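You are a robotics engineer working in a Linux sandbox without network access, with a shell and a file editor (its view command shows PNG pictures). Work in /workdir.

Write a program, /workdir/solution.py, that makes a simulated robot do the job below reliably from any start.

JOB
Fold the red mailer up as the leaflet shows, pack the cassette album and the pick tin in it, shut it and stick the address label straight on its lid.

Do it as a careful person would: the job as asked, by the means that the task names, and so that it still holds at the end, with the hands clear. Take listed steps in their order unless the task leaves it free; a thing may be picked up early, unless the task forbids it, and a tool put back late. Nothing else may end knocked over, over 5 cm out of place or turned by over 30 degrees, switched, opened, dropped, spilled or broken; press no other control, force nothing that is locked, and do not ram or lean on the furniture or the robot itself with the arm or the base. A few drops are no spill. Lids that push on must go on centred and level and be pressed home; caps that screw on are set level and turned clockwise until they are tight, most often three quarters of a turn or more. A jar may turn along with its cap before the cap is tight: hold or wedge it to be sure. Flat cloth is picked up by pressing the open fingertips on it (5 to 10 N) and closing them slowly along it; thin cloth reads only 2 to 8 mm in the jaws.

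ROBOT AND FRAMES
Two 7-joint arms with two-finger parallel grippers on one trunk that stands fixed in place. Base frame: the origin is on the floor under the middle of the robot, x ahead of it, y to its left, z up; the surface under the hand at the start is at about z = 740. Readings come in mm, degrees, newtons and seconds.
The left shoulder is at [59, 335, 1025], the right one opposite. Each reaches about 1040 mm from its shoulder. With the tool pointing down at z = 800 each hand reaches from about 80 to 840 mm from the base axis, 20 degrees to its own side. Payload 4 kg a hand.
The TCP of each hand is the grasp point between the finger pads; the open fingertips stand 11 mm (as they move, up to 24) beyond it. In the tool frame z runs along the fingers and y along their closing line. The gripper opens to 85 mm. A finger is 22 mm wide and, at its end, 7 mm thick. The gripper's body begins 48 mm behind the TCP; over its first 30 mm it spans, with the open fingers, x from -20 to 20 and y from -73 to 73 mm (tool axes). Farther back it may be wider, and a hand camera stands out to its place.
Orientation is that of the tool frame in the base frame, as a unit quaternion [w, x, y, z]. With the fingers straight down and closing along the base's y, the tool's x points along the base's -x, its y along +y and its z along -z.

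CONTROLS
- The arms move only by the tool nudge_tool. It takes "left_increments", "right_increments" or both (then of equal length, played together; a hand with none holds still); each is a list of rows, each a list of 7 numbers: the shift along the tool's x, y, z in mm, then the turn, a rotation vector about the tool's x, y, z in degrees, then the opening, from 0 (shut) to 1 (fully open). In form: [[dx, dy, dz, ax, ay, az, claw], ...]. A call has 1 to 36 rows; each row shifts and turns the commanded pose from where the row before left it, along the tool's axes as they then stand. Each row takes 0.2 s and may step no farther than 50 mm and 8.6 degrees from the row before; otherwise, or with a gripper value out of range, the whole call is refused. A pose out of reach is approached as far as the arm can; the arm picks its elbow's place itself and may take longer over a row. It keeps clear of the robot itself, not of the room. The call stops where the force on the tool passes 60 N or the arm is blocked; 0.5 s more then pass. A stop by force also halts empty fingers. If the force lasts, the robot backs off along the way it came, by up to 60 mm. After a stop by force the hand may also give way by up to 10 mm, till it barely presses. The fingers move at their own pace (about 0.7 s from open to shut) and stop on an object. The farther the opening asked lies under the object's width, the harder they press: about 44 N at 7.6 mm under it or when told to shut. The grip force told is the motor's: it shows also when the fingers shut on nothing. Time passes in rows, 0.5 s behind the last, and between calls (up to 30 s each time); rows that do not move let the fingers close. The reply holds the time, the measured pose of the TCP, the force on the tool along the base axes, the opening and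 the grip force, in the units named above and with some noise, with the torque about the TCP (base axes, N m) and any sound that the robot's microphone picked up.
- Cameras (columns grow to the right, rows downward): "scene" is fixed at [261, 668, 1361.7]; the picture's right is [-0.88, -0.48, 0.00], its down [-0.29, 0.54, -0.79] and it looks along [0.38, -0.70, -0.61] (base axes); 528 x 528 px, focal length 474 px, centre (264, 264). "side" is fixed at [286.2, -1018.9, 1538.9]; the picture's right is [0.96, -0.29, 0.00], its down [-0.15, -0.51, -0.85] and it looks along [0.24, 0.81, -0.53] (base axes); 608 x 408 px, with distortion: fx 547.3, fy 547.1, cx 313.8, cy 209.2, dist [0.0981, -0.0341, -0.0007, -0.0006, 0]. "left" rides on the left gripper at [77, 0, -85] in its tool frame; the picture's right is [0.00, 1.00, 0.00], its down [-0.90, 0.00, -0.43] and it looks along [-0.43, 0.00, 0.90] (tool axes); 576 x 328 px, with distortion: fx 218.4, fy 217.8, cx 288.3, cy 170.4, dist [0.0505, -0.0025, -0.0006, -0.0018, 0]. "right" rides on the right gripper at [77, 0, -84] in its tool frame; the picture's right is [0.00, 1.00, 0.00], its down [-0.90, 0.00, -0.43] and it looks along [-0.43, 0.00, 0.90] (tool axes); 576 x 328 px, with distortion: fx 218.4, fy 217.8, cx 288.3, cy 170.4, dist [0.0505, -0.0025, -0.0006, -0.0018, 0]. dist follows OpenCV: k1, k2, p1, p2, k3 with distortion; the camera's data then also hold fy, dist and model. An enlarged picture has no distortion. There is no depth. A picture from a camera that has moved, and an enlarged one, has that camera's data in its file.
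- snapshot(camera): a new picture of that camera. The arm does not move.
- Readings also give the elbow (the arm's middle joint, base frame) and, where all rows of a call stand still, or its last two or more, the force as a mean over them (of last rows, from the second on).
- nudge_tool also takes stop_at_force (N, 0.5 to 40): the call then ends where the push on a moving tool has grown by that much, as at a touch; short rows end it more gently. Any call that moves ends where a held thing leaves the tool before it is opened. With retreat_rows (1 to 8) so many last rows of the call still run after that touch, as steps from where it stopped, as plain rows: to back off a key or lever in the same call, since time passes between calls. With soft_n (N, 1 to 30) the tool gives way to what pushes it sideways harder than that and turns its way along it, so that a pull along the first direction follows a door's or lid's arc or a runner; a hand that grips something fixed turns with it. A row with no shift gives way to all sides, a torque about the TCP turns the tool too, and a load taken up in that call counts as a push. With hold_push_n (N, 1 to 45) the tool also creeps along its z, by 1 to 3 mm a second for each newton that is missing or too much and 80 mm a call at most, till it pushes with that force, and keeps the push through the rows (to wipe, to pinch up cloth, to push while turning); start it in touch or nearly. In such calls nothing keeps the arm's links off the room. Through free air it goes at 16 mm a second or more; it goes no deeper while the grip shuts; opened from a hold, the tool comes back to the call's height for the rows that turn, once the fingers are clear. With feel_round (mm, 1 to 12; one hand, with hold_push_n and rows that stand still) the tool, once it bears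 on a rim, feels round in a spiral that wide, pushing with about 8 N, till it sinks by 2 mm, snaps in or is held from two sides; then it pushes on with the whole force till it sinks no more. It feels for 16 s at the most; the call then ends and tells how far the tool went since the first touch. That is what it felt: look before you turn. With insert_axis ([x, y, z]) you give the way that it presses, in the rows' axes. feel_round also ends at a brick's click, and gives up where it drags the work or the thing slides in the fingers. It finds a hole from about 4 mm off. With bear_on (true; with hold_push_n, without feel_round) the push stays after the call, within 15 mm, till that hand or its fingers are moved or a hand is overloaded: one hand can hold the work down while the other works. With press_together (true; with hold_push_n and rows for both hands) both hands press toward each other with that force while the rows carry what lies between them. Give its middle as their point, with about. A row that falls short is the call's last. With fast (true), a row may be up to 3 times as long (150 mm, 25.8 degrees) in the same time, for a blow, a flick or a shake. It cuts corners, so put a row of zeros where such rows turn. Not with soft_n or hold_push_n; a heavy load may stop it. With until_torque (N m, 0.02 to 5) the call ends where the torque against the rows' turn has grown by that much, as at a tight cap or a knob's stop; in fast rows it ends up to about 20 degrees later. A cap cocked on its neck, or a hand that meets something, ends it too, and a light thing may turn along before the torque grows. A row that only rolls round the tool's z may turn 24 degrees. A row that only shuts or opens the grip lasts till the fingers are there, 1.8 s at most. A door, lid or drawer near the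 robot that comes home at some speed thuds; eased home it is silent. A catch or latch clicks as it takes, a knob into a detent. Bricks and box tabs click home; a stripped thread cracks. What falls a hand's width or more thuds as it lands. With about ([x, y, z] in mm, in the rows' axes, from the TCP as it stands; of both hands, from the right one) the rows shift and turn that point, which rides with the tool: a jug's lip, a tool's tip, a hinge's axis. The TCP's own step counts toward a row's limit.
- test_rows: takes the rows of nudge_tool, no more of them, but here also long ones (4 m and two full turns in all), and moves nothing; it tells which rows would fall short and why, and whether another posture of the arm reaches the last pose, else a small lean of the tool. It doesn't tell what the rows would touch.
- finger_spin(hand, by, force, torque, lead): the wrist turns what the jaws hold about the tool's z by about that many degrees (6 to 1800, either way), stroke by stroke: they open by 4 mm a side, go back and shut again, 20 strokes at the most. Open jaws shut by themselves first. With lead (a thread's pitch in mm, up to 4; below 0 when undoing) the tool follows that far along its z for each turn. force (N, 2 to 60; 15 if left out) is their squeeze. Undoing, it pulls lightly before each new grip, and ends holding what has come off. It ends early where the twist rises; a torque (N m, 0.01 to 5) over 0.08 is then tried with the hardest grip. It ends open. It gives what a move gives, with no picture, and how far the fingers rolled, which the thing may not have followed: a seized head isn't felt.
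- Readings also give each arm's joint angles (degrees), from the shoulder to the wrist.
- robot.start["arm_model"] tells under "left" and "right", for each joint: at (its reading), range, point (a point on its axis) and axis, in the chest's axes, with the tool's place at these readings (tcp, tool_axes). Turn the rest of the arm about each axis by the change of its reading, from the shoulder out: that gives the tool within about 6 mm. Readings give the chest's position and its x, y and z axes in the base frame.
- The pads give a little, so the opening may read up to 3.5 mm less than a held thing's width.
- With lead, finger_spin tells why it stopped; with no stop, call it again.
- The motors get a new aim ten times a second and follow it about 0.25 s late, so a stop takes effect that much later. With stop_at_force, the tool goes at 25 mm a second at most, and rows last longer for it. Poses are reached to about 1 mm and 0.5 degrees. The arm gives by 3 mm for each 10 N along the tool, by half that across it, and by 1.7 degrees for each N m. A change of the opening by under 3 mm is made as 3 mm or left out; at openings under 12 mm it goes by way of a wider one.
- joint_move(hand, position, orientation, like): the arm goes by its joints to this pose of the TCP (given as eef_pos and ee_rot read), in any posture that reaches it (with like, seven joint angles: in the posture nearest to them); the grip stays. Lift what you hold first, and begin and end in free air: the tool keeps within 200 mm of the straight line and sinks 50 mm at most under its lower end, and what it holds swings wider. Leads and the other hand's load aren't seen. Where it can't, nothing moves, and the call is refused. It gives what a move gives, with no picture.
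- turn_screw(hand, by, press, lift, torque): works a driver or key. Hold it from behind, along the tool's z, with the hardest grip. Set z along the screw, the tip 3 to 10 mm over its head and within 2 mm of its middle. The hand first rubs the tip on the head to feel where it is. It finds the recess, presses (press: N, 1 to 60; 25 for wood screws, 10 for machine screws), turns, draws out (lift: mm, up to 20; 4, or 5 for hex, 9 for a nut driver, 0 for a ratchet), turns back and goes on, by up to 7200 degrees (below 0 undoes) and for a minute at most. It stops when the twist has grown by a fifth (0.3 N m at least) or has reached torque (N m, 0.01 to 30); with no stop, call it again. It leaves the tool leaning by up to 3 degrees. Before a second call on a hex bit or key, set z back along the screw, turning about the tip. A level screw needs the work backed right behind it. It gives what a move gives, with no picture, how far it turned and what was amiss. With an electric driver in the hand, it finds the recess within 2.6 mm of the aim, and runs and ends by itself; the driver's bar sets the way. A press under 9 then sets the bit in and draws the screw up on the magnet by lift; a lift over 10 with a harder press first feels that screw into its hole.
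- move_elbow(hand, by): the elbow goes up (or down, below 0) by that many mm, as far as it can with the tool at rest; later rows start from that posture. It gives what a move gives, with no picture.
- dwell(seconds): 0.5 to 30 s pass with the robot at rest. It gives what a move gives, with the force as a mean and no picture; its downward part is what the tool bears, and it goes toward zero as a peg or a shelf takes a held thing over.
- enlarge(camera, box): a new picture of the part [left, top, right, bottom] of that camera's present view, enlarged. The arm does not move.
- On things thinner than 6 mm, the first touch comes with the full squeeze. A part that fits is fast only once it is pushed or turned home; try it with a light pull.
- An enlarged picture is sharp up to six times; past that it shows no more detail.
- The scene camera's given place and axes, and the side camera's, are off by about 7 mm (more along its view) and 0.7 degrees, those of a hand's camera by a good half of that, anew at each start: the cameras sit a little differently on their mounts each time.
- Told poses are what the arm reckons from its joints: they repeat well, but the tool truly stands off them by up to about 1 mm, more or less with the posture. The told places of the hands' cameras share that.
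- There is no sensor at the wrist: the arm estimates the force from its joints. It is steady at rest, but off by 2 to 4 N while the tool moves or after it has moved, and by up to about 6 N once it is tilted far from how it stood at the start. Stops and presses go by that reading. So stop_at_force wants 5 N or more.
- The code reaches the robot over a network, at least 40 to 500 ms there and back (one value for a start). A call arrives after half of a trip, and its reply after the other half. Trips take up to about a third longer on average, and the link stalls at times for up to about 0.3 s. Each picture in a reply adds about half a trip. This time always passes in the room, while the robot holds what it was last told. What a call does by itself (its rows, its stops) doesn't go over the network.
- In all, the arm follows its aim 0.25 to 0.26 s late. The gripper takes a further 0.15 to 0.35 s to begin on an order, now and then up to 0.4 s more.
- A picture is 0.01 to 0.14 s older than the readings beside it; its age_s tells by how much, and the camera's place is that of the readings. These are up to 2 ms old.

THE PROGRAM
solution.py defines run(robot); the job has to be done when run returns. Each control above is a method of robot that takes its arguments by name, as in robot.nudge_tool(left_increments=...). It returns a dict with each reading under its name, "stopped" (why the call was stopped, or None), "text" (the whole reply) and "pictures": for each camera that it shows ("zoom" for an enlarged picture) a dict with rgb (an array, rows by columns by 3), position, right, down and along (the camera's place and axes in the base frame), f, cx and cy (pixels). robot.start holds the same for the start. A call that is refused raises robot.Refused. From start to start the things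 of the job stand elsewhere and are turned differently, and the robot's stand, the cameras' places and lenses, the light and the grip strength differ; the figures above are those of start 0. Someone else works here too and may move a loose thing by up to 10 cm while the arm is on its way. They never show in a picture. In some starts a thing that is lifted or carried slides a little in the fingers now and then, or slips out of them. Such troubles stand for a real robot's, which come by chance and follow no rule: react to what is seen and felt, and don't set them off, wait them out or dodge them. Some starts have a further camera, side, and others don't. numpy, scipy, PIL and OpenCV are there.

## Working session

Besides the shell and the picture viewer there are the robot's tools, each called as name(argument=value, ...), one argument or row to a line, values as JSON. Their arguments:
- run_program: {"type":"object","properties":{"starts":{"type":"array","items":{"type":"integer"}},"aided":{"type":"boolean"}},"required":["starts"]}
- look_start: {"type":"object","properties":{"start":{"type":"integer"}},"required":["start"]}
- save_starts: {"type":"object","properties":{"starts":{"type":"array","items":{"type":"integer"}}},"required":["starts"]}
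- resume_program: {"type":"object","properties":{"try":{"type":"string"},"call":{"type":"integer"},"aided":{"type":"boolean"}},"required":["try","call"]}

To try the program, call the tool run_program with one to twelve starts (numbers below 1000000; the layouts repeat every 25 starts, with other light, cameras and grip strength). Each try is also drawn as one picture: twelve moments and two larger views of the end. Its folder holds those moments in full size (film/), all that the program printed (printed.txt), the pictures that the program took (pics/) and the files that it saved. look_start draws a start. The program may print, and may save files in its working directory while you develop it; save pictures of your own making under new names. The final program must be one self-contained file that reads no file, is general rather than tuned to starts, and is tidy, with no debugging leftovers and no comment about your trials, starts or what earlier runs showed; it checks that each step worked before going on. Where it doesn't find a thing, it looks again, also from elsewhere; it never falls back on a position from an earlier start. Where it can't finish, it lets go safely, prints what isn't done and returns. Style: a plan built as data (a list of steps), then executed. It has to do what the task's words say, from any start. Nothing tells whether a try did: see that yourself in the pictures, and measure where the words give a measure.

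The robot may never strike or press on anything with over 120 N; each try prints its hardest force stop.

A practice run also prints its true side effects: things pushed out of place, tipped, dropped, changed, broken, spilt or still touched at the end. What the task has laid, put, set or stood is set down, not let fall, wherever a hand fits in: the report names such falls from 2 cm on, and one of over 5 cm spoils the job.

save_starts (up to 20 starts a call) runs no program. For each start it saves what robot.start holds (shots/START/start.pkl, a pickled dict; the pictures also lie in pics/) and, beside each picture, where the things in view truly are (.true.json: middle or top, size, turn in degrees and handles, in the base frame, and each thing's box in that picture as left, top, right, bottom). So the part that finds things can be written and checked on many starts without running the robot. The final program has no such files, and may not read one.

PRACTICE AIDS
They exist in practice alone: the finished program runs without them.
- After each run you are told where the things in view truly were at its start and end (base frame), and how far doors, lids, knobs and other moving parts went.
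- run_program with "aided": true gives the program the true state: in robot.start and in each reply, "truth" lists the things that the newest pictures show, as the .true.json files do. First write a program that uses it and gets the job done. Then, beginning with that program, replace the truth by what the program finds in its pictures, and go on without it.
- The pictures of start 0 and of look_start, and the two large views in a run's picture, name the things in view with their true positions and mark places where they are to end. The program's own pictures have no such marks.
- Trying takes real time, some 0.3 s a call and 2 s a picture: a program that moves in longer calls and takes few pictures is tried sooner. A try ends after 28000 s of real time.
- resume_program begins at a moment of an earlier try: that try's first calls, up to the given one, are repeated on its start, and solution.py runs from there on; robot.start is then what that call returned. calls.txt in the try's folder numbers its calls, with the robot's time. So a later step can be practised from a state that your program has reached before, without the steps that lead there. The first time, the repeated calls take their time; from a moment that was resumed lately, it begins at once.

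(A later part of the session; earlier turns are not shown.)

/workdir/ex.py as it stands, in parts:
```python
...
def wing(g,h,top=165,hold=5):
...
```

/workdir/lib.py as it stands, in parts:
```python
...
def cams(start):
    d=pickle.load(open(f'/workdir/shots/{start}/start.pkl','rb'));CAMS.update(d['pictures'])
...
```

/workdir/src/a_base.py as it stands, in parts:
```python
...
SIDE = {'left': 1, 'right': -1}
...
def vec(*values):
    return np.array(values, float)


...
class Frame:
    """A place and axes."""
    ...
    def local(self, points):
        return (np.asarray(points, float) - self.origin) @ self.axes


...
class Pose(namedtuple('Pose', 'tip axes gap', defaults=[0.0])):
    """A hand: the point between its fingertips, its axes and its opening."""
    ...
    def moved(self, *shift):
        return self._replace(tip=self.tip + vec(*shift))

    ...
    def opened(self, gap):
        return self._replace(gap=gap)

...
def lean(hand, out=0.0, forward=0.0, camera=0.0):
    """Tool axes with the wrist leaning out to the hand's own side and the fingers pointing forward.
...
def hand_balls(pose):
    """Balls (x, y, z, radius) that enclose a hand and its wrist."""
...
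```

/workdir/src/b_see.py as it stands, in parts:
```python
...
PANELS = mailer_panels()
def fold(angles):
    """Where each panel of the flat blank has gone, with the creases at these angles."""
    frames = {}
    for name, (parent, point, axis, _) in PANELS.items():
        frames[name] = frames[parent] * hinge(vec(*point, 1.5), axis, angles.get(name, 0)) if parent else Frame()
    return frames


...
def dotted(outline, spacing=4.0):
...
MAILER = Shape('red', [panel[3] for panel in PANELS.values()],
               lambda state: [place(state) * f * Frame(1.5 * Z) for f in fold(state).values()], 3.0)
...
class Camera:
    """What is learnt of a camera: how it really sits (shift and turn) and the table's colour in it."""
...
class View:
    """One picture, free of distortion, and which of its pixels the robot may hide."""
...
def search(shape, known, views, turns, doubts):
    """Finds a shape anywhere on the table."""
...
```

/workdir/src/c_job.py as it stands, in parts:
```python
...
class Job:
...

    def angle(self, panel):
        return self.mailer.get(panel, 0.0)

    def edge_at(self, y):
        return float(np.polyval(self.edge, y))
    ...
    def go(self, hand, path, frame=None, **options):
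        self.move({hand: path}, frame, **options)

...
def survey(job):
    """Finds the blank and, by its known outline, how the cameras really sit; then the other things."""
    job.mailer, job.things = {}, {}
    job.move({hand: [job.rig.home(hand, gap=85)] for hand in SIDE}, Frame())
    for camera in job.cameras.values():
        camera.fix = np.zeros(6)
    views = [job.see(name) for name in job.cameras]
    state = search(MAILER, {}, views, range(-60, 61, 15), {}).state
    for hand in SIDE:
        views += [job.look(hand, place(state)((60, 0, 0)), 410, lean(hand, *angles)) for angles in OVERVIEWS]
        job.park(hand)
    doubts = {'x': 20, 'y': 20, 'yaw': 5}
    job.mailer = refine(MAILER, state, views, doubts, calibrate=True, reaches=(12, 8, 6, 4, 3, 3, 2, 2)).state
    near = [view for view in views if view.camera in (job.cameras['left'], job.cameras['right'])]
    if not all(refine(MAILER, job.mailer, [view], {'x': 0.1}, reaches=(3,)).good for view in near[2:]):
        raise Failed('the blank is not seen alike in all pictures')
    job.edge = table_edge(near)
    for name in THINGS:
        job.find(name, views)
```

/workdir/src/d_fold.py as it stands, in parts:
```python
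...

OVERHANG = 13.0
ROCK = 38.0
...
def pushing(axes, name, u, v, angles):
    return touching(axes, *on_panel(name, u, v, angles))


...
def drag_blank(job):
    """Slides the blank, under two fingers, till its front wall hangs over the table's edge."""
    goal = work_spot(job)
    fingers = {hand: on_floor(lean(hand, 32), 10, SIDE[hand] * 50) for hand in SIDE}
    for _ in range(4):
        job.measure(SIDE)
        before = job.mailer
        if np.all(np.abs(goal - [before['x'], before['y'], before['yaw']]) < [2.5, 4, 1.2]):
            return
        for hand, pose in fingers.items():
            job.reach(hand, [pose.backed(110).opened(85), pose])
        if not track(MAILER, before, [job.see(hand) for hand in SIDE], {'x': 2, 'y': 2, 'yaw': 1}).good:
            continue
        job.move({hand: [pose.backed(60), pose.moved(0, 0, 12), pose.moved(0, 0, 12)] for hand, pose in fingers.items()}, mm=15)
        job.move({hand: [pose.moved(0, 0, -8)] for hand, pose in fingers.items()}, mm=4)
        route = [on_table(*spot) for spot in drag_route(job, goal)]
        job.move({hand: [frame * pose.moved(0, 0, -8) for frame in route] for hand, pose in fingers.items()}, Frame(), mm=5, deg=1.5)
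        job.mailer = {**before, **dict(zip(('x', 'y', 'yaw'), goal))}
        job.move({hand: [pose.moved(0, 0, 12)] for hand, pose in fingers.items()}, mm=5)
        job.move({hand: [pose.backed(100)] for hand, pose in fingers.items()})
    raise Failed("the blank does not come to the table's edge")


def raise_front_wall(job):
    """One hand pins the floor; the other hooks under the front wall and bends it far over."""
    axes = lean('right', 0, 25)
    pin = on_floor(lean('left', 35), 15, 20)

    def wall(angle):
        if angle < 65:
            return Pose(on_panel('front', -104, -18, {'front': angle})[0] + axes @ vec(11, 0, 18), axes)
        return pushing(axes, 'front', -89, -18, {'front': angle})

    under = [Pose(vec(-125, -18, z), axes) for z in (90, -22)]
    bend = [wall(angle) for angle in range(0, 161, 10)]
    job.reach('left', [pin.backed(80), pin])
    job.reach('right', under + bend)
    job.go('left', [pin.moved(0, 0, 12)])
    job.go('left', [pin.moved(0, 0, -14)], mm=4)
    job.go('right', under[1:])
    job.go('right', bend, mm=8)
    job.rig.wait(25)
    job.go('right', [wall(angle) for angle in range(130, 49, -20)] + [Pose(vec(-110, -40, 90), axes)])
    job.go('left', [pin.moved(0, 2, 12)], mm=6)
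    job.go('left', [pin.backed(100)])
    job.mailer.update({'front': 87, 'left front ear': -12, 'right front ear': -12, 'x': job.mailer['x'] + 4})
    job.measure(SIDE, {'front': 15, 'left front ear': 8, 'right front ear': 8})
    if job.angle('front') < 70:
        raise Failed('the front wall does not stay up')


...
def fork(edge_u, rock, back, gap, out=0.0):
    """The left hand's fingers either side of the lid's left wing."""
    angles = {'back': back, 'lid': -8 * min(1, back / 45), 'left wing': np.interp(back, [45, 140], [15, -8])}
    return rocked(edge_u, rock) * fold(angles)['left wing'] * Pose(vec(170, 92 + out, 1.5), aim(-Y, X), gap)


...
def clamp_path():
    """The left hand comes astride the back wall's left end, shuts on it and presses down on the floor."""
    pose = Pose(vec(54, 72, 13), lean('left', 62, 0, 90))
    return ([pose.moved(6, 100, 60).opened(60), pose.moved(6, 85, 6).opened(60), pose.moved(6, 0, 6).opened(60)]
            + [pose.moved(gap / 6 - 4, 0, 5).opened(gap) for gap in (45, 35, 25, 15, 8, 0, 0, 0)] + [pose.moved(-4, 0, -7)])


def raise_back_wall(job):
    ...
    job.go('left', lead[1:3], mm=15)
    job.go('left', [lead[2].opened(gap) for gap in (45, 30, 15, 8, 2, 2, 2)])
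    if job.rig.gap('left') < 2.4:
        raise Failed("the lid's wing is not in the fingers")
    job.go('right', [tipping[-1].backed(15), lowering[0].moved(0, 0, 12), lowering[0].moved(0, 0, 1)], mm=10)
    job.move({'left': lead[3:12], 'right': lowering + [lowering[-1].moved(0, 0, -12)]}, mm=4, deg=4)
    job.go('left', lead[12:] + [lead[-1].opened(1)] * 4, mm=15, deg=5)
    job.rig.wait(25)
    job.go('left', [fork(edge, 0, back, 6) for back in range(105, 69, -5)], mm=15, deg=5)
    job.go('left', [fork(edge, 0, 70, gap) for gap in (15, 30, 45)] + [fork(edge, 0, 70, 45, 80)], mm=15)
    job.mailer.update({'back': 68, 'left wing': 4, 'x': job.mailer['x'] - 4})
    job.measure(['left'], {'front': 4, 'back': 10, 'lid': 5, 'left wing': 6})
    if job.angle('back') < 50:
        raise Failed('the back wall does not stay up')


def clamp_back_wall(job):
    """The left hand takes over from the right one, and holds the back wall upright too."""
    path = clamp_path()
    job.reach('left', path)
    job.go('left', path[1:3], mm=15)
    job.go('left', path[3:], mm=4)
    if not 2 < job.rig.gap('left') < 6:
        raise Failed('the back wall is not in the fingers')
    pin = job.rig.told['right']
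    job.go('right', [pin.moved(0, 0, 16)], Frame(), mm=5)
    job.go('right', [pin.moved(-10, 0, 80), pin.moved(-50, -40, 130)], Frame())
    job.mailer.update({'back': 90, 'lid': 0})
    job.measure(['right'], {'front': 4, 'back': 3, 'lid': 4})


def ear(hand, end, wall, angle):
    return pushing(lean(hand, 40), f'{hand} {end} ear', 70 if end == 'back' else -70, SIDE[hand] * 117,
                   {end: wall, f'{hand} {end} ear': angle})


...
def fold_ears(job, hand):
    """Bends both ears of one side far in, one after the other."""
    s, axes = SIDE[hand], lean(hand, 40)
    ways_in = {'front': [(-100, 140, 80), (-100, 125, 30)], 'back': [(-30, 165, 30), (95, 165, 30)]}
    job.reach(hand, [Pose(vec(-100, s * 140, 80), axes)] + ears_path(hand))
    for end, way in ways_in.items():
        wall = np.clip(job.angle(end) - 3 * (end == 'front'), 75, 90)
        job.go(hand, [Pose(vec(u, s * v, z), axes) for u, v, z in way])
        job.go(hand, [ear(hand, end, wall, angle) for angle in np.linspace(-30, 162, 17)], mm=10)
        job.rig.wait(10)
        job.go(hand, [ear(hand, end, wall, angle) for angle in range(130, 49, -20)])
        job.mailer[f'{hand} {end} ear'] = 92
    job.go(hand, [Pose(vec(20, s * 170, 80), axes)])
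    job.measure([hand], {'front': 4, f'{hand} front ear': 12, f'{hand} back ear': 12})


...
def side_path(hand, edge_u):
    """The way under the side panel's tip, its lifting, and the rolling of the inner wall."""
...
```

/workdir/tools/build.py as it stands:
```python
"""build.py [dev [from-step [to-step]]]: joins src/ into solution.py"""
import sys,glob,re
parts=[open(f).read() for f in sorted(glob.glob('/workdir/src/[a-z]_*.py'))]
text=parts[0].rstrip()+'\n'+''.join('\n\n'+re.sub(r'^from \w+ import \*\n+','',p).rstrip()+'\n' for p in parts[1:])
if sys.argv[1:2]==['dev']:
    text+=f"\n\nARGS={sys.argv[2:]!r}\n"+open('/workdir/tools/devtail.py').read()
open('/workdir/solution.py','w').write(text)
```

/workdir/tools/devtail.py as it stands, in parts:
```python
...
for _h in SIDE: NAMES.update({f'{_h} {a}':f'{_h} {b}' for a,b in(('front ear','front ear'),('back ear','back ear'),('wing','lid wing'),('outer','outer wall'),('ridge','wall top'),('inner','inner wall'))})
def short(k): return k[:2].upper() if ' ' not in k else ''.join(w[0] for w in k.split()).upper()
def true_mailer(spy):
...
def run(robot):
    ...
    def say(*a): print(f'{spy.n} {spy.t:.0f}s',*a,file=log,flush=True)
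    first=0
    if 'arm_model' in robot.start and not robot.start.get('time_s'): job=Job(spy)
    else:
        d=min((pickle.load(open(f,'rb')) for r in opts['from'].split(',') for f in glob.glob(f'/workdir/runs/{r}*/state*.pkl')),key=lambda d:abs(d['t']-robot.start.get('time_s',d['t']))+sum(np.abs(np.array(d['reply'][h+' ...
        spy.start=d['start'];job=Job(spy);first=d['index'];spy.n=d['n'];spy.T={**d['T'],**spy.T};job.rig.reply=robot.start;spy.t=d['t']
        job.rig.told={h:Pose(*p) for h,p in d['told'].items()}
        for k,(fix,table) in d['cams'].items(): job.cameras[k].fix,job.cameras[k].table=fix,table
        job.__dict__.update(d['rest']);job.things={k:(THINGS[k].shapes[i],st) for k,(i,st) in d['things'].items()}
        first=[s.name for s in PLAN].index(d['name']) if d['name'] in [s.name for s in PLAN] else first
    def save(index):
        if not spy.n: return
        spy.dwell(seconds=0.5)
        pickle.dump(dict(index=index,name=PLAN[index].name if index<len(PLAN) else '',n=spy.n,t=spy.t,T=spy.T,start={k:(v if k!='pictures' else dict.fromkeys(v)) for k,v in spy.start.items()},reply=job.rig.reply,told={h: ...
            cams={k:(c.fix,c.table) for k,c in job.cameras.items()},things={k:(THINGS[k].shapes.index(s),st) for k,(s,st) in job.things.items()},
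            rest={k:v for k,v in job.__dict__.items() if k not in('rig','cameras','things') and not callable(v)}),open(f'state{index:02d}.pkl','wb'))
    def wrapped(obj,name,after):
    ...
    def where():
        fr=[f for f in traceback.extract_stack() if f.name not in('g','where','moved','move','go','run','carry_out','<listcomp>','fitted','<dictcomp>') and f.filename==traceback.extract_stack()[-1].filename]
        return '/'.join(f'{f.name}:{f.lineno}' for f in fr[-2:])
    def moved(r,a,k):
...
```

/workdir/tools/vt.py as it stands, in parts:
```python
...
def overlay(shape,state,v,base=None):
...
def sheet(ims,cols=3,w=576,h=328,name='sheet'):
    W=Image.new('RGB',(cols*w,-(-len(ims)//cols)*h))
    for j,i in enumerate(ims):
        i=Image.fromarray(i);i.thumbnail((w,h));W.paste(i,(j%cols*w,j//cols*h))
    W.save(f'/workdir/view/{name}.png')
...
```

run_program(
  starts=[8],
  aided=true,
)

```text
start 8: the program ran to its end; ended at 276 s after 100 calls; force stops 0; side effects: order box is still touched; picture: runs/069_start8/film.png
truly, at the start (base frame, mm): red mailer middle [601.0, 23.0, 741.0], turned -89.0 degrees; cassette album middle [824.0, 297.0, 774.0], turned -81.0 degrees; red mailer inside top [605.0, 23.0, 743.0], turned -89.0 degrees; pick tin middle [722.0, 261.0, 750.0], turned -66.0 degrees; address label middle [732.0, -233.0, 816.0], turned -115.0 degrees; red mailer right inner wall middle [604.0, -148.0, 741.0], turned to 0.0 degrees (shut 90.0, open 0.0); red mailer right front ear middle [525.0, -87.0, 741.0], turned to -0.0 degrees (shut 90.0, open 0.0); red mailer right wall top middle [603.0, -120.0, 741.0], turned to 0.0 degrees (shut 90.0, open 0.0); red mailer right outer wall middle [603.0, -91.0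, 741.0], turned to -0.0 degrees (shut 90.0, open 0.0); red mailer right back ear middle [681.0, -85.0, 741.0], turned to 0.0 degrees (shut 90.0, open 0.0); red mailer front wall middle [522.0, 22.0, 741.0], turned to 0.0 degrees (shut 90.0, open 0.0); red mailer left front ear middle [522.0, 130.0, 741.0], turned to -0.0 degrees (shut 90.0, open 0.0); red mailer left inner wall middle [599.0, 194.0, 741.0], turned to 0.0 degrees (shut 90.0, open 0.0); red mailer left wall top middle [599.0, 166.0, 741.0], turned to 0.0 degrees (shut 90.0, open 0.0); red mailer left outer wall middle [600.0, 137.0, 741.0], turned to -0.0 degrees (shut 90.0, open 0.0); label feeder middle [780.0, -256.0, 777.0], turned -115.0 degrees
truly, at the end (base frame, mm): red mailer middle [496.0, 2.0, 741.0], turned -89.0 degrees; cassette album middle [824.0, 297.0, 774.0], turned -81.0 degrees; red mailer inside top [500.0, 2.0, 743.0], turned -89.0 degrees; pick tin middle [722.0, 261.0, 750.0], turned -66.0 degrees; address label middle [732.0, -233.0, 816.0], turned -115.0 degrees; red mailer front wall middle [441.0, 1.0, 767.0], turned to 88.6 degrees (shut 90.0, open 0.0); red mailer back wall middle [564.0, 3.0, 763.0], turned to 57.2 degrees (shut 90.0, open 0.0); red mailer right outer wall middle [498.0, -112.0, 742.0], turned to 0.9 degrees (shut 90.0, open 0.0); red mailer left outer wall middle [494.0, 116.0, 742.0], turned to 0.2 degrees (shut 90.0, open 0.0); red mailer lid middle [605.0, 4.0, 829.0], turned to 1.1 degrees (shut 90.0, open 0.0); red mailer right back ear middle [565.0, -105.0, 762.0], turned to 0.0 degrees (shut 90.0, open 0.0); red mailer right front ear middle [435.0, -106.0, 765.0], turned to -20.2 degrees (shut 90.0, open 0.0); red mailer left back ear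 middle [561.0, 112.0, 762.0], turned to 0.0 degrees (shut 90.0, open 0.0); red mailer left front ear middle [432.0, 108.0, 765.0], turned to -20.2 degrees (shut 90.0, open 0.0); red mailer right wall top middle [498.0, -141.0, 742.0], turned to 0.0 degrees (shut 90.0, open 0.0); red mailer left lid wing middle [603.0, 99.0, 830.0], turned to 2.8 degrees (shut 90.0, open 0.0)
truly, parts that move: red mailer right inner wall turns from 90 (shut) to 0 (open) degrees: 0 at the start, 0 to 0 on the way, -0 at the end; red mailer right front ear turns from 90 (shut) to 0 (open) degrees: -0 at the start, -40 to -0 on the way, -20.2 at the end; red mailer right wall top turns from 90 (shut) to 0 (open) degrees: 0 at the start, 0 to 0 on the way, 0 at the end; red mailer right outer wall turns from 90 (shut) to 0 (open) degrees: -0 at the start, -0 to 0.9 on the way, 0.9 at the end; red mailer right back ear turns from 90 (shut) to 0 (open) degrees: 0 at the start, 0 to 0 on the way, 0 at the end; red mailer front wall turns from 90 (shut) to 0 (open) degrees: 0 at the start, 0 to 149.5 on the way, 88.6 at the end; red mailer left front ear turns from 90 (shut) to 0 (open) degrees: -0 at the start, -40 to -0 on the way, -20.2 at the end; red mailer left inner wall turns from 90 (shut) to 0 (open) degrees: 0 at the start, 0 to 0 on the way, 0 at the end
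CRASH ^^^^^^^^^^^^^^^^^^^^^^^^^^^^^^
  File "solution.py", line 588, in climb
    best = merit(state)
  File "solution.py", line 586, in merit
    return agreement(shape, trial, views) - 6 * sum(((trial[k] - start[k]) / d) ** 2 for k, d in doubts.items())
                                                ~~~^^^^^^^^^^^^^^^^^^^^^^^^^^^^^^^^^^^^^^^^^^^^^^^^^^^^^^^^^^^^^
  File "solution.py", line 586, in <genexpr>
    return agreement(shape, trial, views) - 6 * sum(((trial[k] - start[k]) / d) ** 2 for k, d in doubts.items())
                                                      ~~~~~^^^
KeyError: 'lid'
 275s real 261s
```

```bash
cd /workdir; cut -c1-230 runs/069_start8/log.txt; tail -3 runs/069_start8/calls.txt
```

```text
0 0s == 0 find the things
1 2s action:1313/survey:888 l[439,302,1051] F[0,0,-3] e1 g85.1 r[440,-302,1050] F[2,0,1] e0 g85.1 T(601,23,1)   
11 25s swing left [-63, 46, -108, 102, -129, -73, -2] 
16 34s swing right [-61, 43, -99, 94, 34, 80, 142] 
27 57s   FIT0 survey:903 CASSETTE_STANDING x=825.0 y=298.1 yaw=8.8 m=1.00 n=173 cassette[824, 297, 774] y9 t0 0.0s
31 63s   FIT1 survey:903 TIN x=721.3 y=261.2 yaw=24.1 m=1.00 n=124 tin[722, 261, 750] y24 t0 0.0s
35 70s   FIT2 survey:903 LABEL x=732.6 y=-233.0 yaw=-25.3 z=0.7 m=1.00 n=148 label[732, -233, 816] y-25 t0 0.0s
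36 72s == 1 bring the blank to the table's edge
40 78s   FIT3 drag_blank:961 MAILER x=602.0(+1.0) y=23.0(-0.0) yaw=0.8(-0.2) m=1.00 n=575 0.1s
44 83s   FIT4 action:1313 MAILER x=601.1(+0.1) y=23.0(+0.0) yaw=0.7(-0.3) m=0.97 n=604 0.1s
45 86s action:1313/drag_blank:969 l[10,51,19] F[0,0,-1] e1 g0.0 r[10,-50,19] F[1,0,1] e0 g0.0 T(601,23,1)   
46 88s action:1313/drag_blank:970 l[10,51,4] F[-3,1,7] e5 g0.0 r[11,-50,5] F[-1,0,9] e6 g0.0 T(601,23,1)   
47 97s action:1313/drag_blank:972 l[-94,30,4] F[3,3,9] e7 g0.0 r[-95,-73,4] F[4,0,8] e7 g0.0 T(500,2,-1)   
48 99s action:1313/drag_blank:974 l[8,50,18] F[-1,-1,-2] e2 g0.0 r[11,-51,19] F[1,0,1] e2 g0.0 T(497,1,-1)   
49 100s action:1313/drag_blank:975 l[8,103,91] F[0,0,-2] e2 g0.0 r[11,-104,92] F[3,1,2] e2 g0.0 T(497,1,-1)   
53 105s   FIT5 drag_blank:961 MAILER x=497.3(+0.3) y=1.0(+0.0) yaw=-1.2(-0.2) m=1.00 n=583 0.1s
57 110s   FIT6 action:1313 MAILER x=496.6(-0.4) y=0.9(-0.1) yaw=-1.2(-0.2) m=0.97 n=601 0.1s
58 113s action:1313/drag_blank:969 l[9,50,17] F[-2,0,-3] e2 g0.0 r[11,-51,19] F[0,1,0] e2 g0.0 T(497,1,-1)   
59 115s action:1313/drag_blank:970 l[9,49,4] F[-4,2,11] e5 g0.0 r[11,-50,4] F[-1,-2,11] e6 g0.0 T(497,1,-1)   
60 121s action:1313/drag_blank:972 l[9,49,4] F[3,0,8] e6 g0.0 r[11,-50,4] F[2,0,9] e7 g0.0 T(497,1,-1)   
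61 123s action:1313/drag_blank:974 l[9,51,18] F[-2,0,-3] e2 g0.0 r[12,-50,19] F[2,0,0] e2 g0.0 T(495,1,-1)   
62 124s action:1313/drag_blank:975 l[9,104,90] F[0,2,-3] e2 g0.0 r[12,-103,92] F[2,0,1] e2 g0.0 T(495,1,-1)   
66 129s   FIT7 drag_blank:961 MAILER x=495.3(+0.3) y=0.9(-0.1) yaw=-0.8(+0.2) m=1.00 n=579 0.1s
67 131s == 2 raise the front wall
70 137s action:1313/raise_front_wall:993 l[14,20,17] F[-2,-1,0] e2 g0.0 T(495,1,-1)   
71 139s action:1313/raise_front_wall:994 l[14,21,4] F[-6,5,24] e11 g0.0 T(495,1,-1)   
72 141s action:1313/raise_front_wall:995 r[-124,-17,-22] F[-1,-1,2] e1 g0.0 T(495,1,-1)   
73 147s action:1313/raise_front_wall:996 r[-25,-16,22] F[-11,-5,14] e7 g0.0 T(500,-1,1) FR=144 LFE=-18 RFE=-18  
75 175s action:1313/raise_front_wall:998 r[-108,-39,90] F[-1,-2,1] e2 g0.0 T(500,-1,1) FR=89 LFE=-20 RFE=-20  
76 177s action:1313/raise_front_wall:999 l[14,23,19] F[-2,2,-2] e2 g0.0 T(498,0,1) FR=89 LFE=-20 RFE=-20  
77 179s action:1313/raise_front_wall:1000 l[13,78,89] F[1,0,-3] e2 g0.0 T(498,0,1) FR=89 LFE=-20 RFE=-20  
81 184s   FIT8 raise_front_wall:1002 MAILER x=498.8(+0.8) y=0.2(+0.2) yaw=1.0(-0.0) FR=89.9(+0.6) LFE=-20.7(-0.5) RFE=-19.5(+0.7) m=0.99 n=694 0.2s
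82 186s == 3 raise the back wall
84 202s swing left [-41, 35, -15, 112, 116, -84, -86] 
87 209s action:1313/raise_back_wall:1044 r[-32,1,9] F[1,0,-1] e2 g0.0 T(498,0,1) FR=89 LFE=-20 RFE=-20  
88 213s action:1313/raise_back_wall:1045 r[-31,1,-7] F[-4,-4,7] e3 g0.0 T(492,0,1 z12 t42) FR=89 LFE=-20 RFE=-20  
89 216s action:1313/raise_back_wall:1046 l[127,91,118] F[0,3,-1] e1 g60.4 T(492,0,1 z12 t42) FR=89 LFE=-20 RFE=-20  
90 219s action:1313/raise_back_wall:1047 l[126,90,118] F[0,1,0] e2 g3.0 T(492,0,1 z11 t40) FR=89 BA=-4 LFE=-20 LW=15 RFE=-20  
91 222s action:1313/raise_back_wall:1050 r[8,1,24] F[-3,-3,6] e4 g0.0 T(492,2,1 z10 t37) FR=89 LFE=-20 LW=15 RFE=-20  
92 226s action:1313/raise_back_wall:1051 l[133,91,87] F[1,5,-2] e0 g7.2 r[14,1,8] F[-6,-8,20] e12 g0.0 T(496,2,1) FR=89 BA=39 LI=9 LFE=-20 LW=13 RFE=-20  
93 233s action:1313/raise_back_wall:1052 l[24,92,114] F[3,1,3] e1 g3.0 T(496,2,1) FR=89 BA=104 RFE=-20  
95 263s action:1313/raise_back_wall:1054 l[99,92,108] F[3,1,0] e1 g6.5 T(496,2,1) FR=89 BA=65 LFE=-20 LW=4 RFE=-20  
96 266s action:1313/raise_back_wall:1055 l[88,171,114] F[1,2,0] e1 g44.8 T(496,2,1) FR=89 BA=57 LFE=-20 LW=3 RFE=-20  
100 275s END CRASH ^^^^^^^^^^^^^^^^^^^^^^^^^^^^^^
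  File "solution.py", line 588, in climb
    best = merit(state)
  File "solution.py", line 586, in merit
    return agreement(shape, trial, views) - 6 * sum(((trial[k] - start[k]) / d) ** 2 for k, d in doubts.items())
                                                ~~~^^^^^^^^^^^^^^^^^^^^^^^^^^^^^^^^^^^^^^^^^^^^^^^^^^^^^^^^^^^^^
  File "solution.py", line 586, in <genexpr>
    return agreement(shape, trial, views) - 6 * sum(((trial[k] - start[k]) / d) ** 2 for k, d in doubts.items())
                                                      ~~~~~^^^
KeyError: 'lid'
 T(496,2,1) FR=89 BA=57 LFE=-20 LW=3 RFE=-20 cassette[824, 297, 774] y9 t0 tin[722, 261, 750] y24 t0 label[732, -233, 816] y-25 t0
98 271.9 s snapshot
99 275.1 s nudge_tool
100 275.5 s snapshot
```

```bash
cd /workdir; python3 - <<'E'
s=open('src/c_job.py').read()
s=s.replace("state = search(MAILER, {}, views, range(-60, 61, 15), {}).state","state = search(MAILER, dict.fromkeys(PANELS, 0.0), views, range(-60, 61, 15), {}).state")
s=s.replace('''    def angle(self, panel):
        return self.mailer.get(panel, 0.0)

''','')
open('src/c_job.py','w').write(s)
s=open('src/d_fold.py').read()
import re
s=re.sub(r"job\.angle\(([^()]*)\)",r"job.mailer[\1]",s)
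s=s.replace("OVERHANG = 13.0","OVERHANG = 11.0").replace("< [2.5, 4, 1.2])","< [4.5, 6, 1.5])")
s=s.replace("'left front ear': -12, 'right front ear': -12","'left front ear': -16, 'right front ear': -16")
s=s.replace("for back in range(105, 69, -5)]","for back in range(105, 59, -5)]").replace("fork(edge, 0, 70,","fork(edge, 0, 60,")
s=s.replace("{'back': 68, 'left wing': 4, 'x': job.mailer['x'] - 4}","{'back': 60, 'left wing': 4, 'x': job.mailer['x'] - 2}")
s=s.replace('''        job.go(hand, [ear(hand, end, wall, angle) for angle in np.linspace(-30, 162, 17)], mm=10)''','''        job.go(hand, [ear(hand, end, wall, angle) for angle in np.linspace(job.mailer[f'{hand} {end} ear'] - 25, 162, 17)], mm=10)''')
s=s.replace("'front': [(-100, 140, 80), (-100, 125, 30)]","'front': [(-110, 135, 80), (-110, 120, 30)]").replace("Pose(vec(-100, s * 140, 80), axes)","Pose(vec(-110, s * 135, 80), axes)")
open('src/d_fold.py','w').write(s)
s=open('tools/devtail.py').read()
s=s.replace("job.__dict__.update(d['rest']);","job.__dict__.update(d['rest']);job.mailer={**dict.fromkeys(PANELS,0.),**job.mailer};")
s=s.replace("if f.name not in('g','where',","if f.name not in('g','action','where',").replace("for f in fr[-2:])","for f in fr[:1]+fr[1:][-1:])")
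s=s.replace("return k[:2].upper() if ' ' not in k","return {'front':'FW','back':'BW','lid':'L','flap':'TF'}[k] if ' ' not in k")
open('tools/devtail.py','w').write(s)
E
python3 tools/build.py dev from=069
```

```text
(no output)
```

resume_program(
  try="069_start8",
  call=82,
  aided=true,
)

```text
start 8: the program ran to its end; ended at 411 s after 62 calls; force stops 0; side effects: order box back is still touched; order box left back ear is still touched; picture: runs/070_start8/film.png
truly, at the start (base frame, mm): red mailer middle [601.0, 23.0, 741.0], turned -89.0 degrees; cassette album middle [824.0, 297.0, 774.0], turned -81.0 degrees; red mailer inside top [605.0, 23.0, 743.0], turned -89.0 degrees; pick tin middle [722.0, 261.0, 750.0], turned -66.0 degrees; address label middle [732.0, -233.0, 816.0], turned -115.0 degrees; red mailer right inner wall middle [604.0, -148.0, 741.0], turned to 0.0 degrees (shut 90.0, open 0.0); red mailer right front ear middle [525.0, -87.0, 741.0], turned to -0.0 degrees (shut 90.0, open 0.0); red mailer right wall top middle [603.0, -120.0, 741.0], turned to 0.0 degrees (shut 90.0, open 0.0); red mailer right outer wall middle [603.0, -91.0, 741.0], turned to -0.0 degrees (shut 90.0, open 0.0); red mailer right back ear middle [681.0, -85.0, 741.0], turned to 0.0 degrees (shut 90.0, open 0.0); red mailer front wall middle [522.0, 22.0, 741.0], turned to 0.0 degrees (shut 90.0, open 0.0); red mailer left front ear middle [522.0, 130.0, 741.0], turned to -0.0 degrees (shut 90.0, open 0.0); red mailer left inner wall middle [599.0, 194.0, 741.0], turned to 0.0 degrees (shut 90.0, open 0.0); red mailer left wall top middle [599.0, 166.0, 741.0], turned to 0.0 degrees (shut 90.0, open 0.0); red mailer left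 outer wall middle [600.0, 137.0, 741.0], turned to -0.0 degrees (shut 90.0, open 0.0); label feeder middle [780.0, -256.0, 777.0], turned -115.0 degrees
truly, at the end (base frame, mm): red mailer middle [496.0, 2.0, 742.0], turned -89.0 degrees; cassette album middle [824.0, 297.0, 774.0], turned -81.0 degrees; red mailer inside top [500.0, 2.0, 743.0], turned -89.0 degrees; pick tin middle [722.0, 261.0, 750.0], turned -66.0 degrees; address label middle [732.0, -233.0, 816.0], turned -115.0 degrees; red mailer left back ear middle [547.0, 112.0, 766.0], turned to 0.1 degrees (shut 90.0, open 0.0); red mailer right lid wing middle [534.0, -74.0, 847.0], turned to 89.8 degrees (shut 90.0, open 0.0); red mailer left outer wall middle [493.0, 116.0, 742.0], turned to 0.8 degrees (shut 90.0, open 0.0); red mailer right inner wall middle [497.0, -63.0, 796.0], turned to 4.5 degrees (shut 90.0, open 0.0); red mailer right wall top middle [498.0, -91.0, 792.0], turned to 88.3 degrees (shut 90.0, open 0.0); red mailer left wall top middle [492.0, 145.0, 742.0], turned to -0.0 degrees (shut 90.0, open 0.0); red mailer left lid wing middle [548.0, 99.0, 846.0], turned to 1.1 degrees (shut 90.0, open 0.0); red mailer back wall middle [549.0, 4.0, 767.0], turned to 90.3 degrees (shut 90.0, open 0.0); red mailer left inner wall middle [491.0, 173.0, 743.0], turned to -0.0 degrees (shut 90.0, open 0.0); red mailer right outer wall middle [498.0, -90.0, 767.0], turned to 80.4 degrees (shut 90.0, open 0.0); red mailer right front ear middle [467.0, -83.0, 766.0], turned to 90.0 degrees (shut 90.0, open 0.0)
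truly, parts that move: red mailer right inner wall turns from 90 (shut) to 0 (open) degrees: 0 at the start, 0 to 11.6 on the way, 4.5 at the end; red mailer right front ear turns from 90 (shut) to 0 (open) degrees: -0 at the start, -40 to 155.6 on the way, 90 at the end; red mailer right wall top turns from 90 (shut) to 0 (open) degrees: 0 at the start, 0 to 99 on the way, 88.3 at the end; red mailer right outer wall turns from 90 (shut) to 0 (open) degrees: -0 at the start, -0 to 87.7 on the way, 80.4 at the end; red mailer right back ear turns from 90 (shut) to 0 (open) degrees: 0 at the start, 0 to 145.7 on the way, 88.8 at the end; red mailer front wall turns from 90 (shut) to 0 (open) degrees: 0 at the start, 0 to 149.5 on the way, 89.5 at the end; red mailer left front ear turns from 90 (shut) to 0 (open) degrees: -0 at the start, -40 to -0 on the way, -20.2 at the end; red mailer left inner wall turns from 90 (shut) to 0 (open) degrees: 0 at the start, 0 to 0 on the way, -0 at the end
failed at 7 fold and lock the right wall: the right tabs did not click 411s real 321s
```

```bash
cd /workdir; cut -c1-230 runs/070_start8/log.txt | tail -n +13; cat >> tools/vt.py <<'E'
E
cat > tools/fv.py <<'E'
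"""fv.py run fit... : overlays of logged fits"""
import sys,glob;sys.path[:0]=['/workdir/src','/workdir/tools']
from vt import *
import z_plan
def load(run): return pickle.load(open(glob.glob(f'/workdir/runs/{run}*/shots.pkl')[0],'rb'))
def view(shot,cams):
    c=Camera(shot['cam'] in SIDE);c.fix,c.table=cams[shot['cam']]
    return View(c,{**shot['pic'],'rgb':cv2.imdecode(shot['pic']['png'],1)},shot['balls'])
def raw(shot): return cv2.imdecode(shot['pic']['png'],1)
if __name__=='__main__':
    shots,fits=load(sys.argv[1]);ims=[]
    for a in sys.argv[2:]:
        if a[0]=='s': ims.append(raw(shots[int(a[1:])]));continue
        f=fits[int(a.rstrip('r'))]
        for i in f['views']: ims.append(raw(shots[i]) if a[-1]=='r' else overlay(getattr(z_plan,f['shape']),f['state'],view(shots[i],f['cams'])))
    sheet(ims,2 if len(ims)<=4 else 3)
E
python3 tools/fv.py 070 0r 1r 2r
```

```text
102 280s == 4 hold the back wall
104 286s clamp_back_wall:1063 l[60,72,19] F[0,1,-2] e0 g60.4 T(497,2,1) FW=89 BW=57 LFE=-20  
105 290s clamp_back_wall:1064 l[53,72,19] F[4,5,19] e13 g2.7 T(497,2,1) FW=89 BW=91 LFE=-20  
106 291s clamp_back_wall:1068 r[15,-1,13] F[-1,-2,-1] e2 g0.0 T(497,2,1) FW=89 BW=91 LFE=-20  
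107 293s clamp_back_wall:1069 r[-36,-41,127] F[0,-3,2] e2 g0.0 T(497,2,1) FW=89 BW=91 LFE=-20  
111 299s   FIT1 clamp_back_wall:1071 MAILER x=497.8(+1.8) y=1.6(+0.6) yaw=1.1(+0.1) FW=88.1(-0.5) BW=90.8(+0.2) L=0.2(+0.1) m=0.96 n=532 0.1s
112 301s == 5 fold the right ears in
114 305s fold_ears:1090 r[-109,-119,29] F[2,2,1] e2 g0.0 T(496,1,1) BW=91 LFE=-20 RFE=-20  
115 310s fold_ears:1091 r[-31,-58,20] F[4,-2,1] e2 g0.0 T(497,1,2) FW=83 BW=91 RFE=156  
117 323s fold_ears:1093 r[-37,-115,19] F[2,0,1] e2 g0.0 T(496,1,1) BW=91 RFE=91  
118 325s fold_ears:1090 r[96,-164,30] F[2,0,1] e2 g0.0 T(496,1,1) BW=90 LFE=-20  
119 331s fold_ears:1091 r[32,-61,17] F[-1,-3,1] e2 g0.0 T(500,5,4) BW=90 RFE=91 RBE=145 RW=104  
121 344s fold_ears:1093 r[40,-115,18] F[4,1,0] e3 g0.0 T(497,5,2) BW=90 RFE=91 RBE=87 RW=62  
122 345s fold_ears:1095 r[22,-170,80] F[1,0,1] e2 g0.0 T(497,5,2) BW=90 LFE=-20 RW=62  
126 351s   FIT2 fold_ears:1096 MAILER x=498.1(+1.1) y=4.4(+0.4) yaw=1.4(-0.6) FW=81.8(-0.6) RFE=95.8(+4.8) RBE=95.6(+8.9) m=0.79 n=517 0.2s
127 353s == 6 square the front wall
129 358s square_front_wall:1104 r[-83,-30,23] F[-1,-2,0] e2 g0.0 T(497,4,2) FW=82 BW=90 LFE=-20 RFE=91  
130 360s square_front_wall:1105 r[-63,-31,37] F[-6,-4,0] e1 g0.0 T(498,3,2) FW=93 BW=91 LFE=-20 RFE=91 RBE=87  
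131 362s square_front_wall:1106 r[-98,-40,90] F[0,-3,1] e2 g0.0 T(497,3,2) FW=90 BW=90 LFE=-20 RFE=91 RW=62  
132 363s == 7 fold and lock the right wall
134 370s swing right [-69, 56, -106, 99, 29, 68, 132] 
136 375s fold_side:1150 r[-38,-209,-42] F[0,2,1] e1 g39.5 T(497,3,2) BW=90 LFE=-20  
137 381s fold_side:1151 r[-9,-113,68] F[1,-1,1] e2 g39.5 T(496,3,1) BW=90 RFE=91 RBE=89 RW=79 RO=84 RR=7 RI=6  
138 386s fold_side:1152 r[-9,-77,29] F[2,0,5] e3 g50.9 T(496,3,1) BW=90 RFE=91 RBE=89 RW=167 RO=81 RR=70 RI=11  
139 389s fold_side:1153 r[-9,-74,12] F[1,-3,6] e3 g51.7 T(496,3,1) FW=90 BW=90 RFE=92 RBE=89 RO=88 RR=99 RI=12  
140 402s fold_side:1155 r[-10,-82,15] F[2,3,6] e4 g63.5 T(496,2,1) BW=90 RFE=89 RBE=89 RW=132 RO=87 RR=99 RI=12  
141 405s fold_side:1157 r[-10,-82,70] F[0,-1,0] e1 g0.0 T(496,2,1) BW=90 RFE=89 RBE=89 RW=105 RO=81 RR=88 RI=4  
142 408s fold_side:1159 r[-11,-82,53] F[-6,-5,27] e13 g0.0 T(496,2,1) BW=90 RFE=90 RBE=89 RW=90 RO=81 RR=96 RI=7  
143 409s fold_side:1160 r[-11,-82,57] F[0,-1,2] e1 g0.0 T(496,2,1) BW=90 RFE=90 RBE=89 RW=90 RO=80 RR=88 RI=4  
144 411s fold_side:1161 r[-11,-83,104] F[0,-1,1] e1 g0.0 T(496,2,1) BW=90 RFE=90 RW=90 RO=80 RR=88 RI=4  
144 411s FAILED the right tabs did not click ['fold_side:1164']
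144 411s END failed at 7 fold and lock the right wall: the right tabs did not click T(496,2,1) BW=90 RFE=90 RW=90 RO=80 RR=88 RI=4 cassette[824, 297, 774] y9 t0 tin[722, 261, 750] y24 t0 label[732, -233, 816] y-25 t0
```

View /workdir/view/sheet.png

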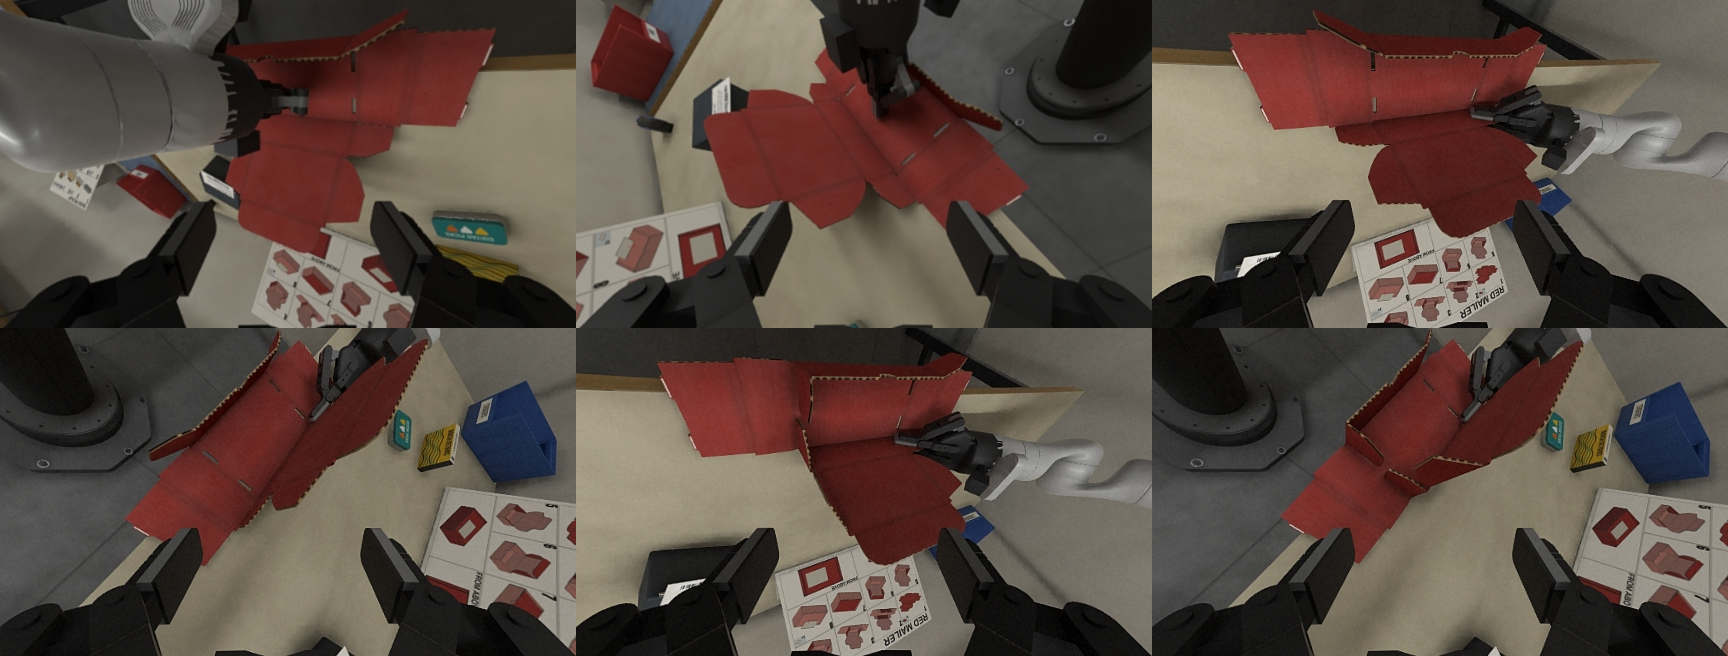

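```bash
cd /workdir; cat > tools/clear.py <<'E'
import sys;sys.path[:0]=['/workdir/src','/workdir/tools']
from z_plan import *
def cloud(name,F):
    loop=dotted(PANELS[name][3],2);c=loop.mean(0)
    return F[name](np.vstack([c+(loop-c)*k for k in np.linspace(.1,1,14)])+[0,0,1.5])
def clear(pairs,skip=(),below=14):
    """pairs of (pose, angles)"""
    worst={}
    for i,(pose,ang) in enumerate(pairs):
        F=fold(ang);b=hand_balls(pose)
        for n in list(PANELS)+['table']:
            if n in skip: continue
            d=(b[:,2]-b[:,3]) if n=='table' else cKDTree(cloud(n,F)).query(b[:,:3])[0]-b[:,3]-1.5
            k=np.argmin(d)
            if d[k]<worst.get(n,(below,))[0]: worst[n]=(round(float(d[k]),1),i,np.round(Frame(pose.tip,pose.axes).local(b[k,:3])).astype(int).tolist())
    return worst
E
python3 - <<'E'
import sys;sys.path[:0]=['/workdir/tools']
from clear import *
h='right';s=-1
for out,fw in((40,0),(48,0),(48,12),(45,20),(52,10)):
  for bw in (86,):
    pairs=[]
    for a in np.linspace(-25,162,17):
        ang={'front':84,'back':bw,'right front ear':92,'right back ear':a}
        pairs.append((pushing(lean(h,out,fw),'right back ear',70,s*117,ang),ang))
    print(out,fw,bw,clear(pairs,['right back ear','table']))
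for out,fw in((40,0),(48,0)):
    pairs=[]
    for a in np.linspace(-45,162,17):
        ang={'front':84,'back':86,'right front ear':a}
        pairs.append((pushing(lean(h,out,fw),'right front ear',-70,s*117,ang),ang))
    print('F',out,fw,clear(pairs,['right front ear','table']))
w,l,r=side_path(h,-15)
base={'front':90,'back':86,'right front ear':90,'right back ear':90}
print(clear([(p,base) for p in l+r],['right outer','right ridge','right inner']))
print([ (p.tip.round().tolist(),round(p.gap)) for p in r])
E
```

```text
40 0 86 {'right wing': (-5.3, 16, [0, 0, -130]), 'right outer': (7.3, 3, [5, -5, -7]), 'right ridge': (10.5, 4, [5, -5, -7]), 'floor': (9.4, 16, [-5, -5, -7]), 'back': (5.7, 16, [-6, 8, -52]), 'lid': (5.6, 16, [-6, 8, -52])}
48 0 86 {'right wing': (3.0, 16, [-6, 8, -52]), 'right outer': (6.1, 3, [5, -5, -7]), 'right ridge': (9.4, 4, [5, -5, -7]), 'right inner': (13.9, 4, [5, -5, -7]), 'floor': (8.2, 16, [-5, -5, -7]), 'back': (4.7, 16, [-6, 8, -52]), 'lid': (8.4, 16, [-6, 8, -52])}
48 12 86 {'right wing': (9.3, 0, [-6, 50, -92]), 'right outer': (5.1, 3, [5, -5, -7]), 'right ridge': (8.4, 4, [5, -5, -7]), 'right inner': (13.0, 4, [5, -5, -7]), 'floor': (7.1, 16, [5, -5, -7]), 'right front ear': (12.9, 12, [5, 5, -7]), 'back': (5.9, 16, [-5, -5, -7])}
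45 20 86 {'right wing': (5.4, 0, [-6, 37, -80]), 'right outer': (5.0, 4, [5, -5, -7]), 'right ridge': (8.0, 4, [5, -5, -7]), 'right inner': (12.6, 4, [5, -5, -7]), 'floor': (6.8, 16, [5, -5, -7]), 'right front ear': (10.7, 13, [5, 5, -29]), 'back': (6.3, 16, [-5, -5, -7])}
52 10 86 {'right outer': (4.8, 3, [5, -5, -7]), 'right ridge': (8.1, 4, [5, -5, -7]), 'right inner': (12.7, 4, [5, -5, -7]), 'floor': (6.7, 16, [5, -5, -7]), 'right front ear': (13.2, 12, [5, 5, -7]), 'back': (5.8, 16, [-5, -5, -7]), 'right wing': (8.9, 16, [-6, 8, -52])}
F 40 0 {'right outer': (7.3, 4, [-5, -5, -7]), 'right ridge': (10.5, 5, [-5, -5, -7]), 'floor': (10.1, 16, [-5, -5, -7]), 'front': (7.1, 16, [5, -5, -7])}
F 48 0 {'right outer': (6.2, 4, [-5, -5, -7]), 'right ridge': (9.4, 5, [-5, -5, -7]), 'right inner': (13.9, 5, [-5, -5, -7]), 'floor': (8.9, 16, [-5, -5, -7]), 'front': (6.2, 16, [6, 8, -52])}
{'table': (-55.0, 0, [-5, -25, -7]), 'right front ear': (0.2, 16, [5, -27, -7]), 'right back ear': (6.2, 20, [-5, -18, -7]), 'right wing': (9.6, 20, [-38, 0, -130])}
[([-10.0, -94.0, 65.0], 44), ([-10.0, -80.0, 57.0], 44), ([-10.0, -70.0, 47.0], 44), ([-10.0, -71.0, 38.0], 46), ([-10.0, -72.0, 33.0], 40), ([-10.0, -75.0, 28.0], 34), ([-10.0, -77.0, 24.0], 26)]
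```

```bash
cd /workdir; python3 - <<'E'
s=open('src/d_fold.py').read()
s=s.replace('''    pose = Pose(vec(54, 72, 13), lean('left', 62, 0, 90))
    return ([pose.moved(6, 100, 60).opened(60), pose.moved(6, 85, 6).opened(60), pose.moved(6, 0, 6).opened(60)]
            + [pose.moved(gap / 6 - 4, 0, 5).opened(gap) for gap in (45, 35, 25, 15, 8, 0, 0, 0)] + [pose.moved(-4, 0, -7)])''','''    pose = Pose(vec(54, 72, 13), lean('left', 62, 0, 90))
    path = ([pose.moved(6, 100, 60).opened(60), pose.moved(6, 85, 6).opened(60), pose.moved(6, 0, 6).opened(60)]
            + [pose.moved(gap / 7 - 3, 0, 3).opened(gap) for gap in (45, 35, 25, 15, 8, 0, 0, 0)] + [pose.moved(-4, 0, -8)])
    return [fold({'back': -6})['back'] * pose for pose in path]''')
s=s.replace('''"""The left hand comes astride the back wall's left end, shuts on it and presses down on the floor."""''','''"""The left hand comes astride the back wall's left end, shuts on it and bears down.

    It holds the wall a little short of upright, so that the inner wall can pass the lid's wing.
    """''')
s=s.replace("job.mailer.update({'back': 90, 'lid': 0})","job.mailer.update({'back': 85, 'lid': 0})")
s=s.replace('''    return pushing(lean(hand, 40), f'{hand} {end} ear', 70 if end == 'back' else -70, SIDE[hand] * 117,
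                   {end: wall, f'{hand} {end} ear': angle})''','''    axes, u = (lean(hand, 50, 10), 70) if end == 'back' else (lean(hand, 44), -70)
    return pushing(axes, f'{hand} {end} ear', u, SIDE[hand] * 117, {end: wall, f'{hand} {end} ear': angle})''')
s=s.replace("s, axes = SIDE[hand], lean(hand, 40)","s, axes = SIDE[hand], lean(hand, 46)")
open('src/d_fold.py','w').write(s)
E
python3 tools/build.py dev from=070
```

```text
(no output)
```

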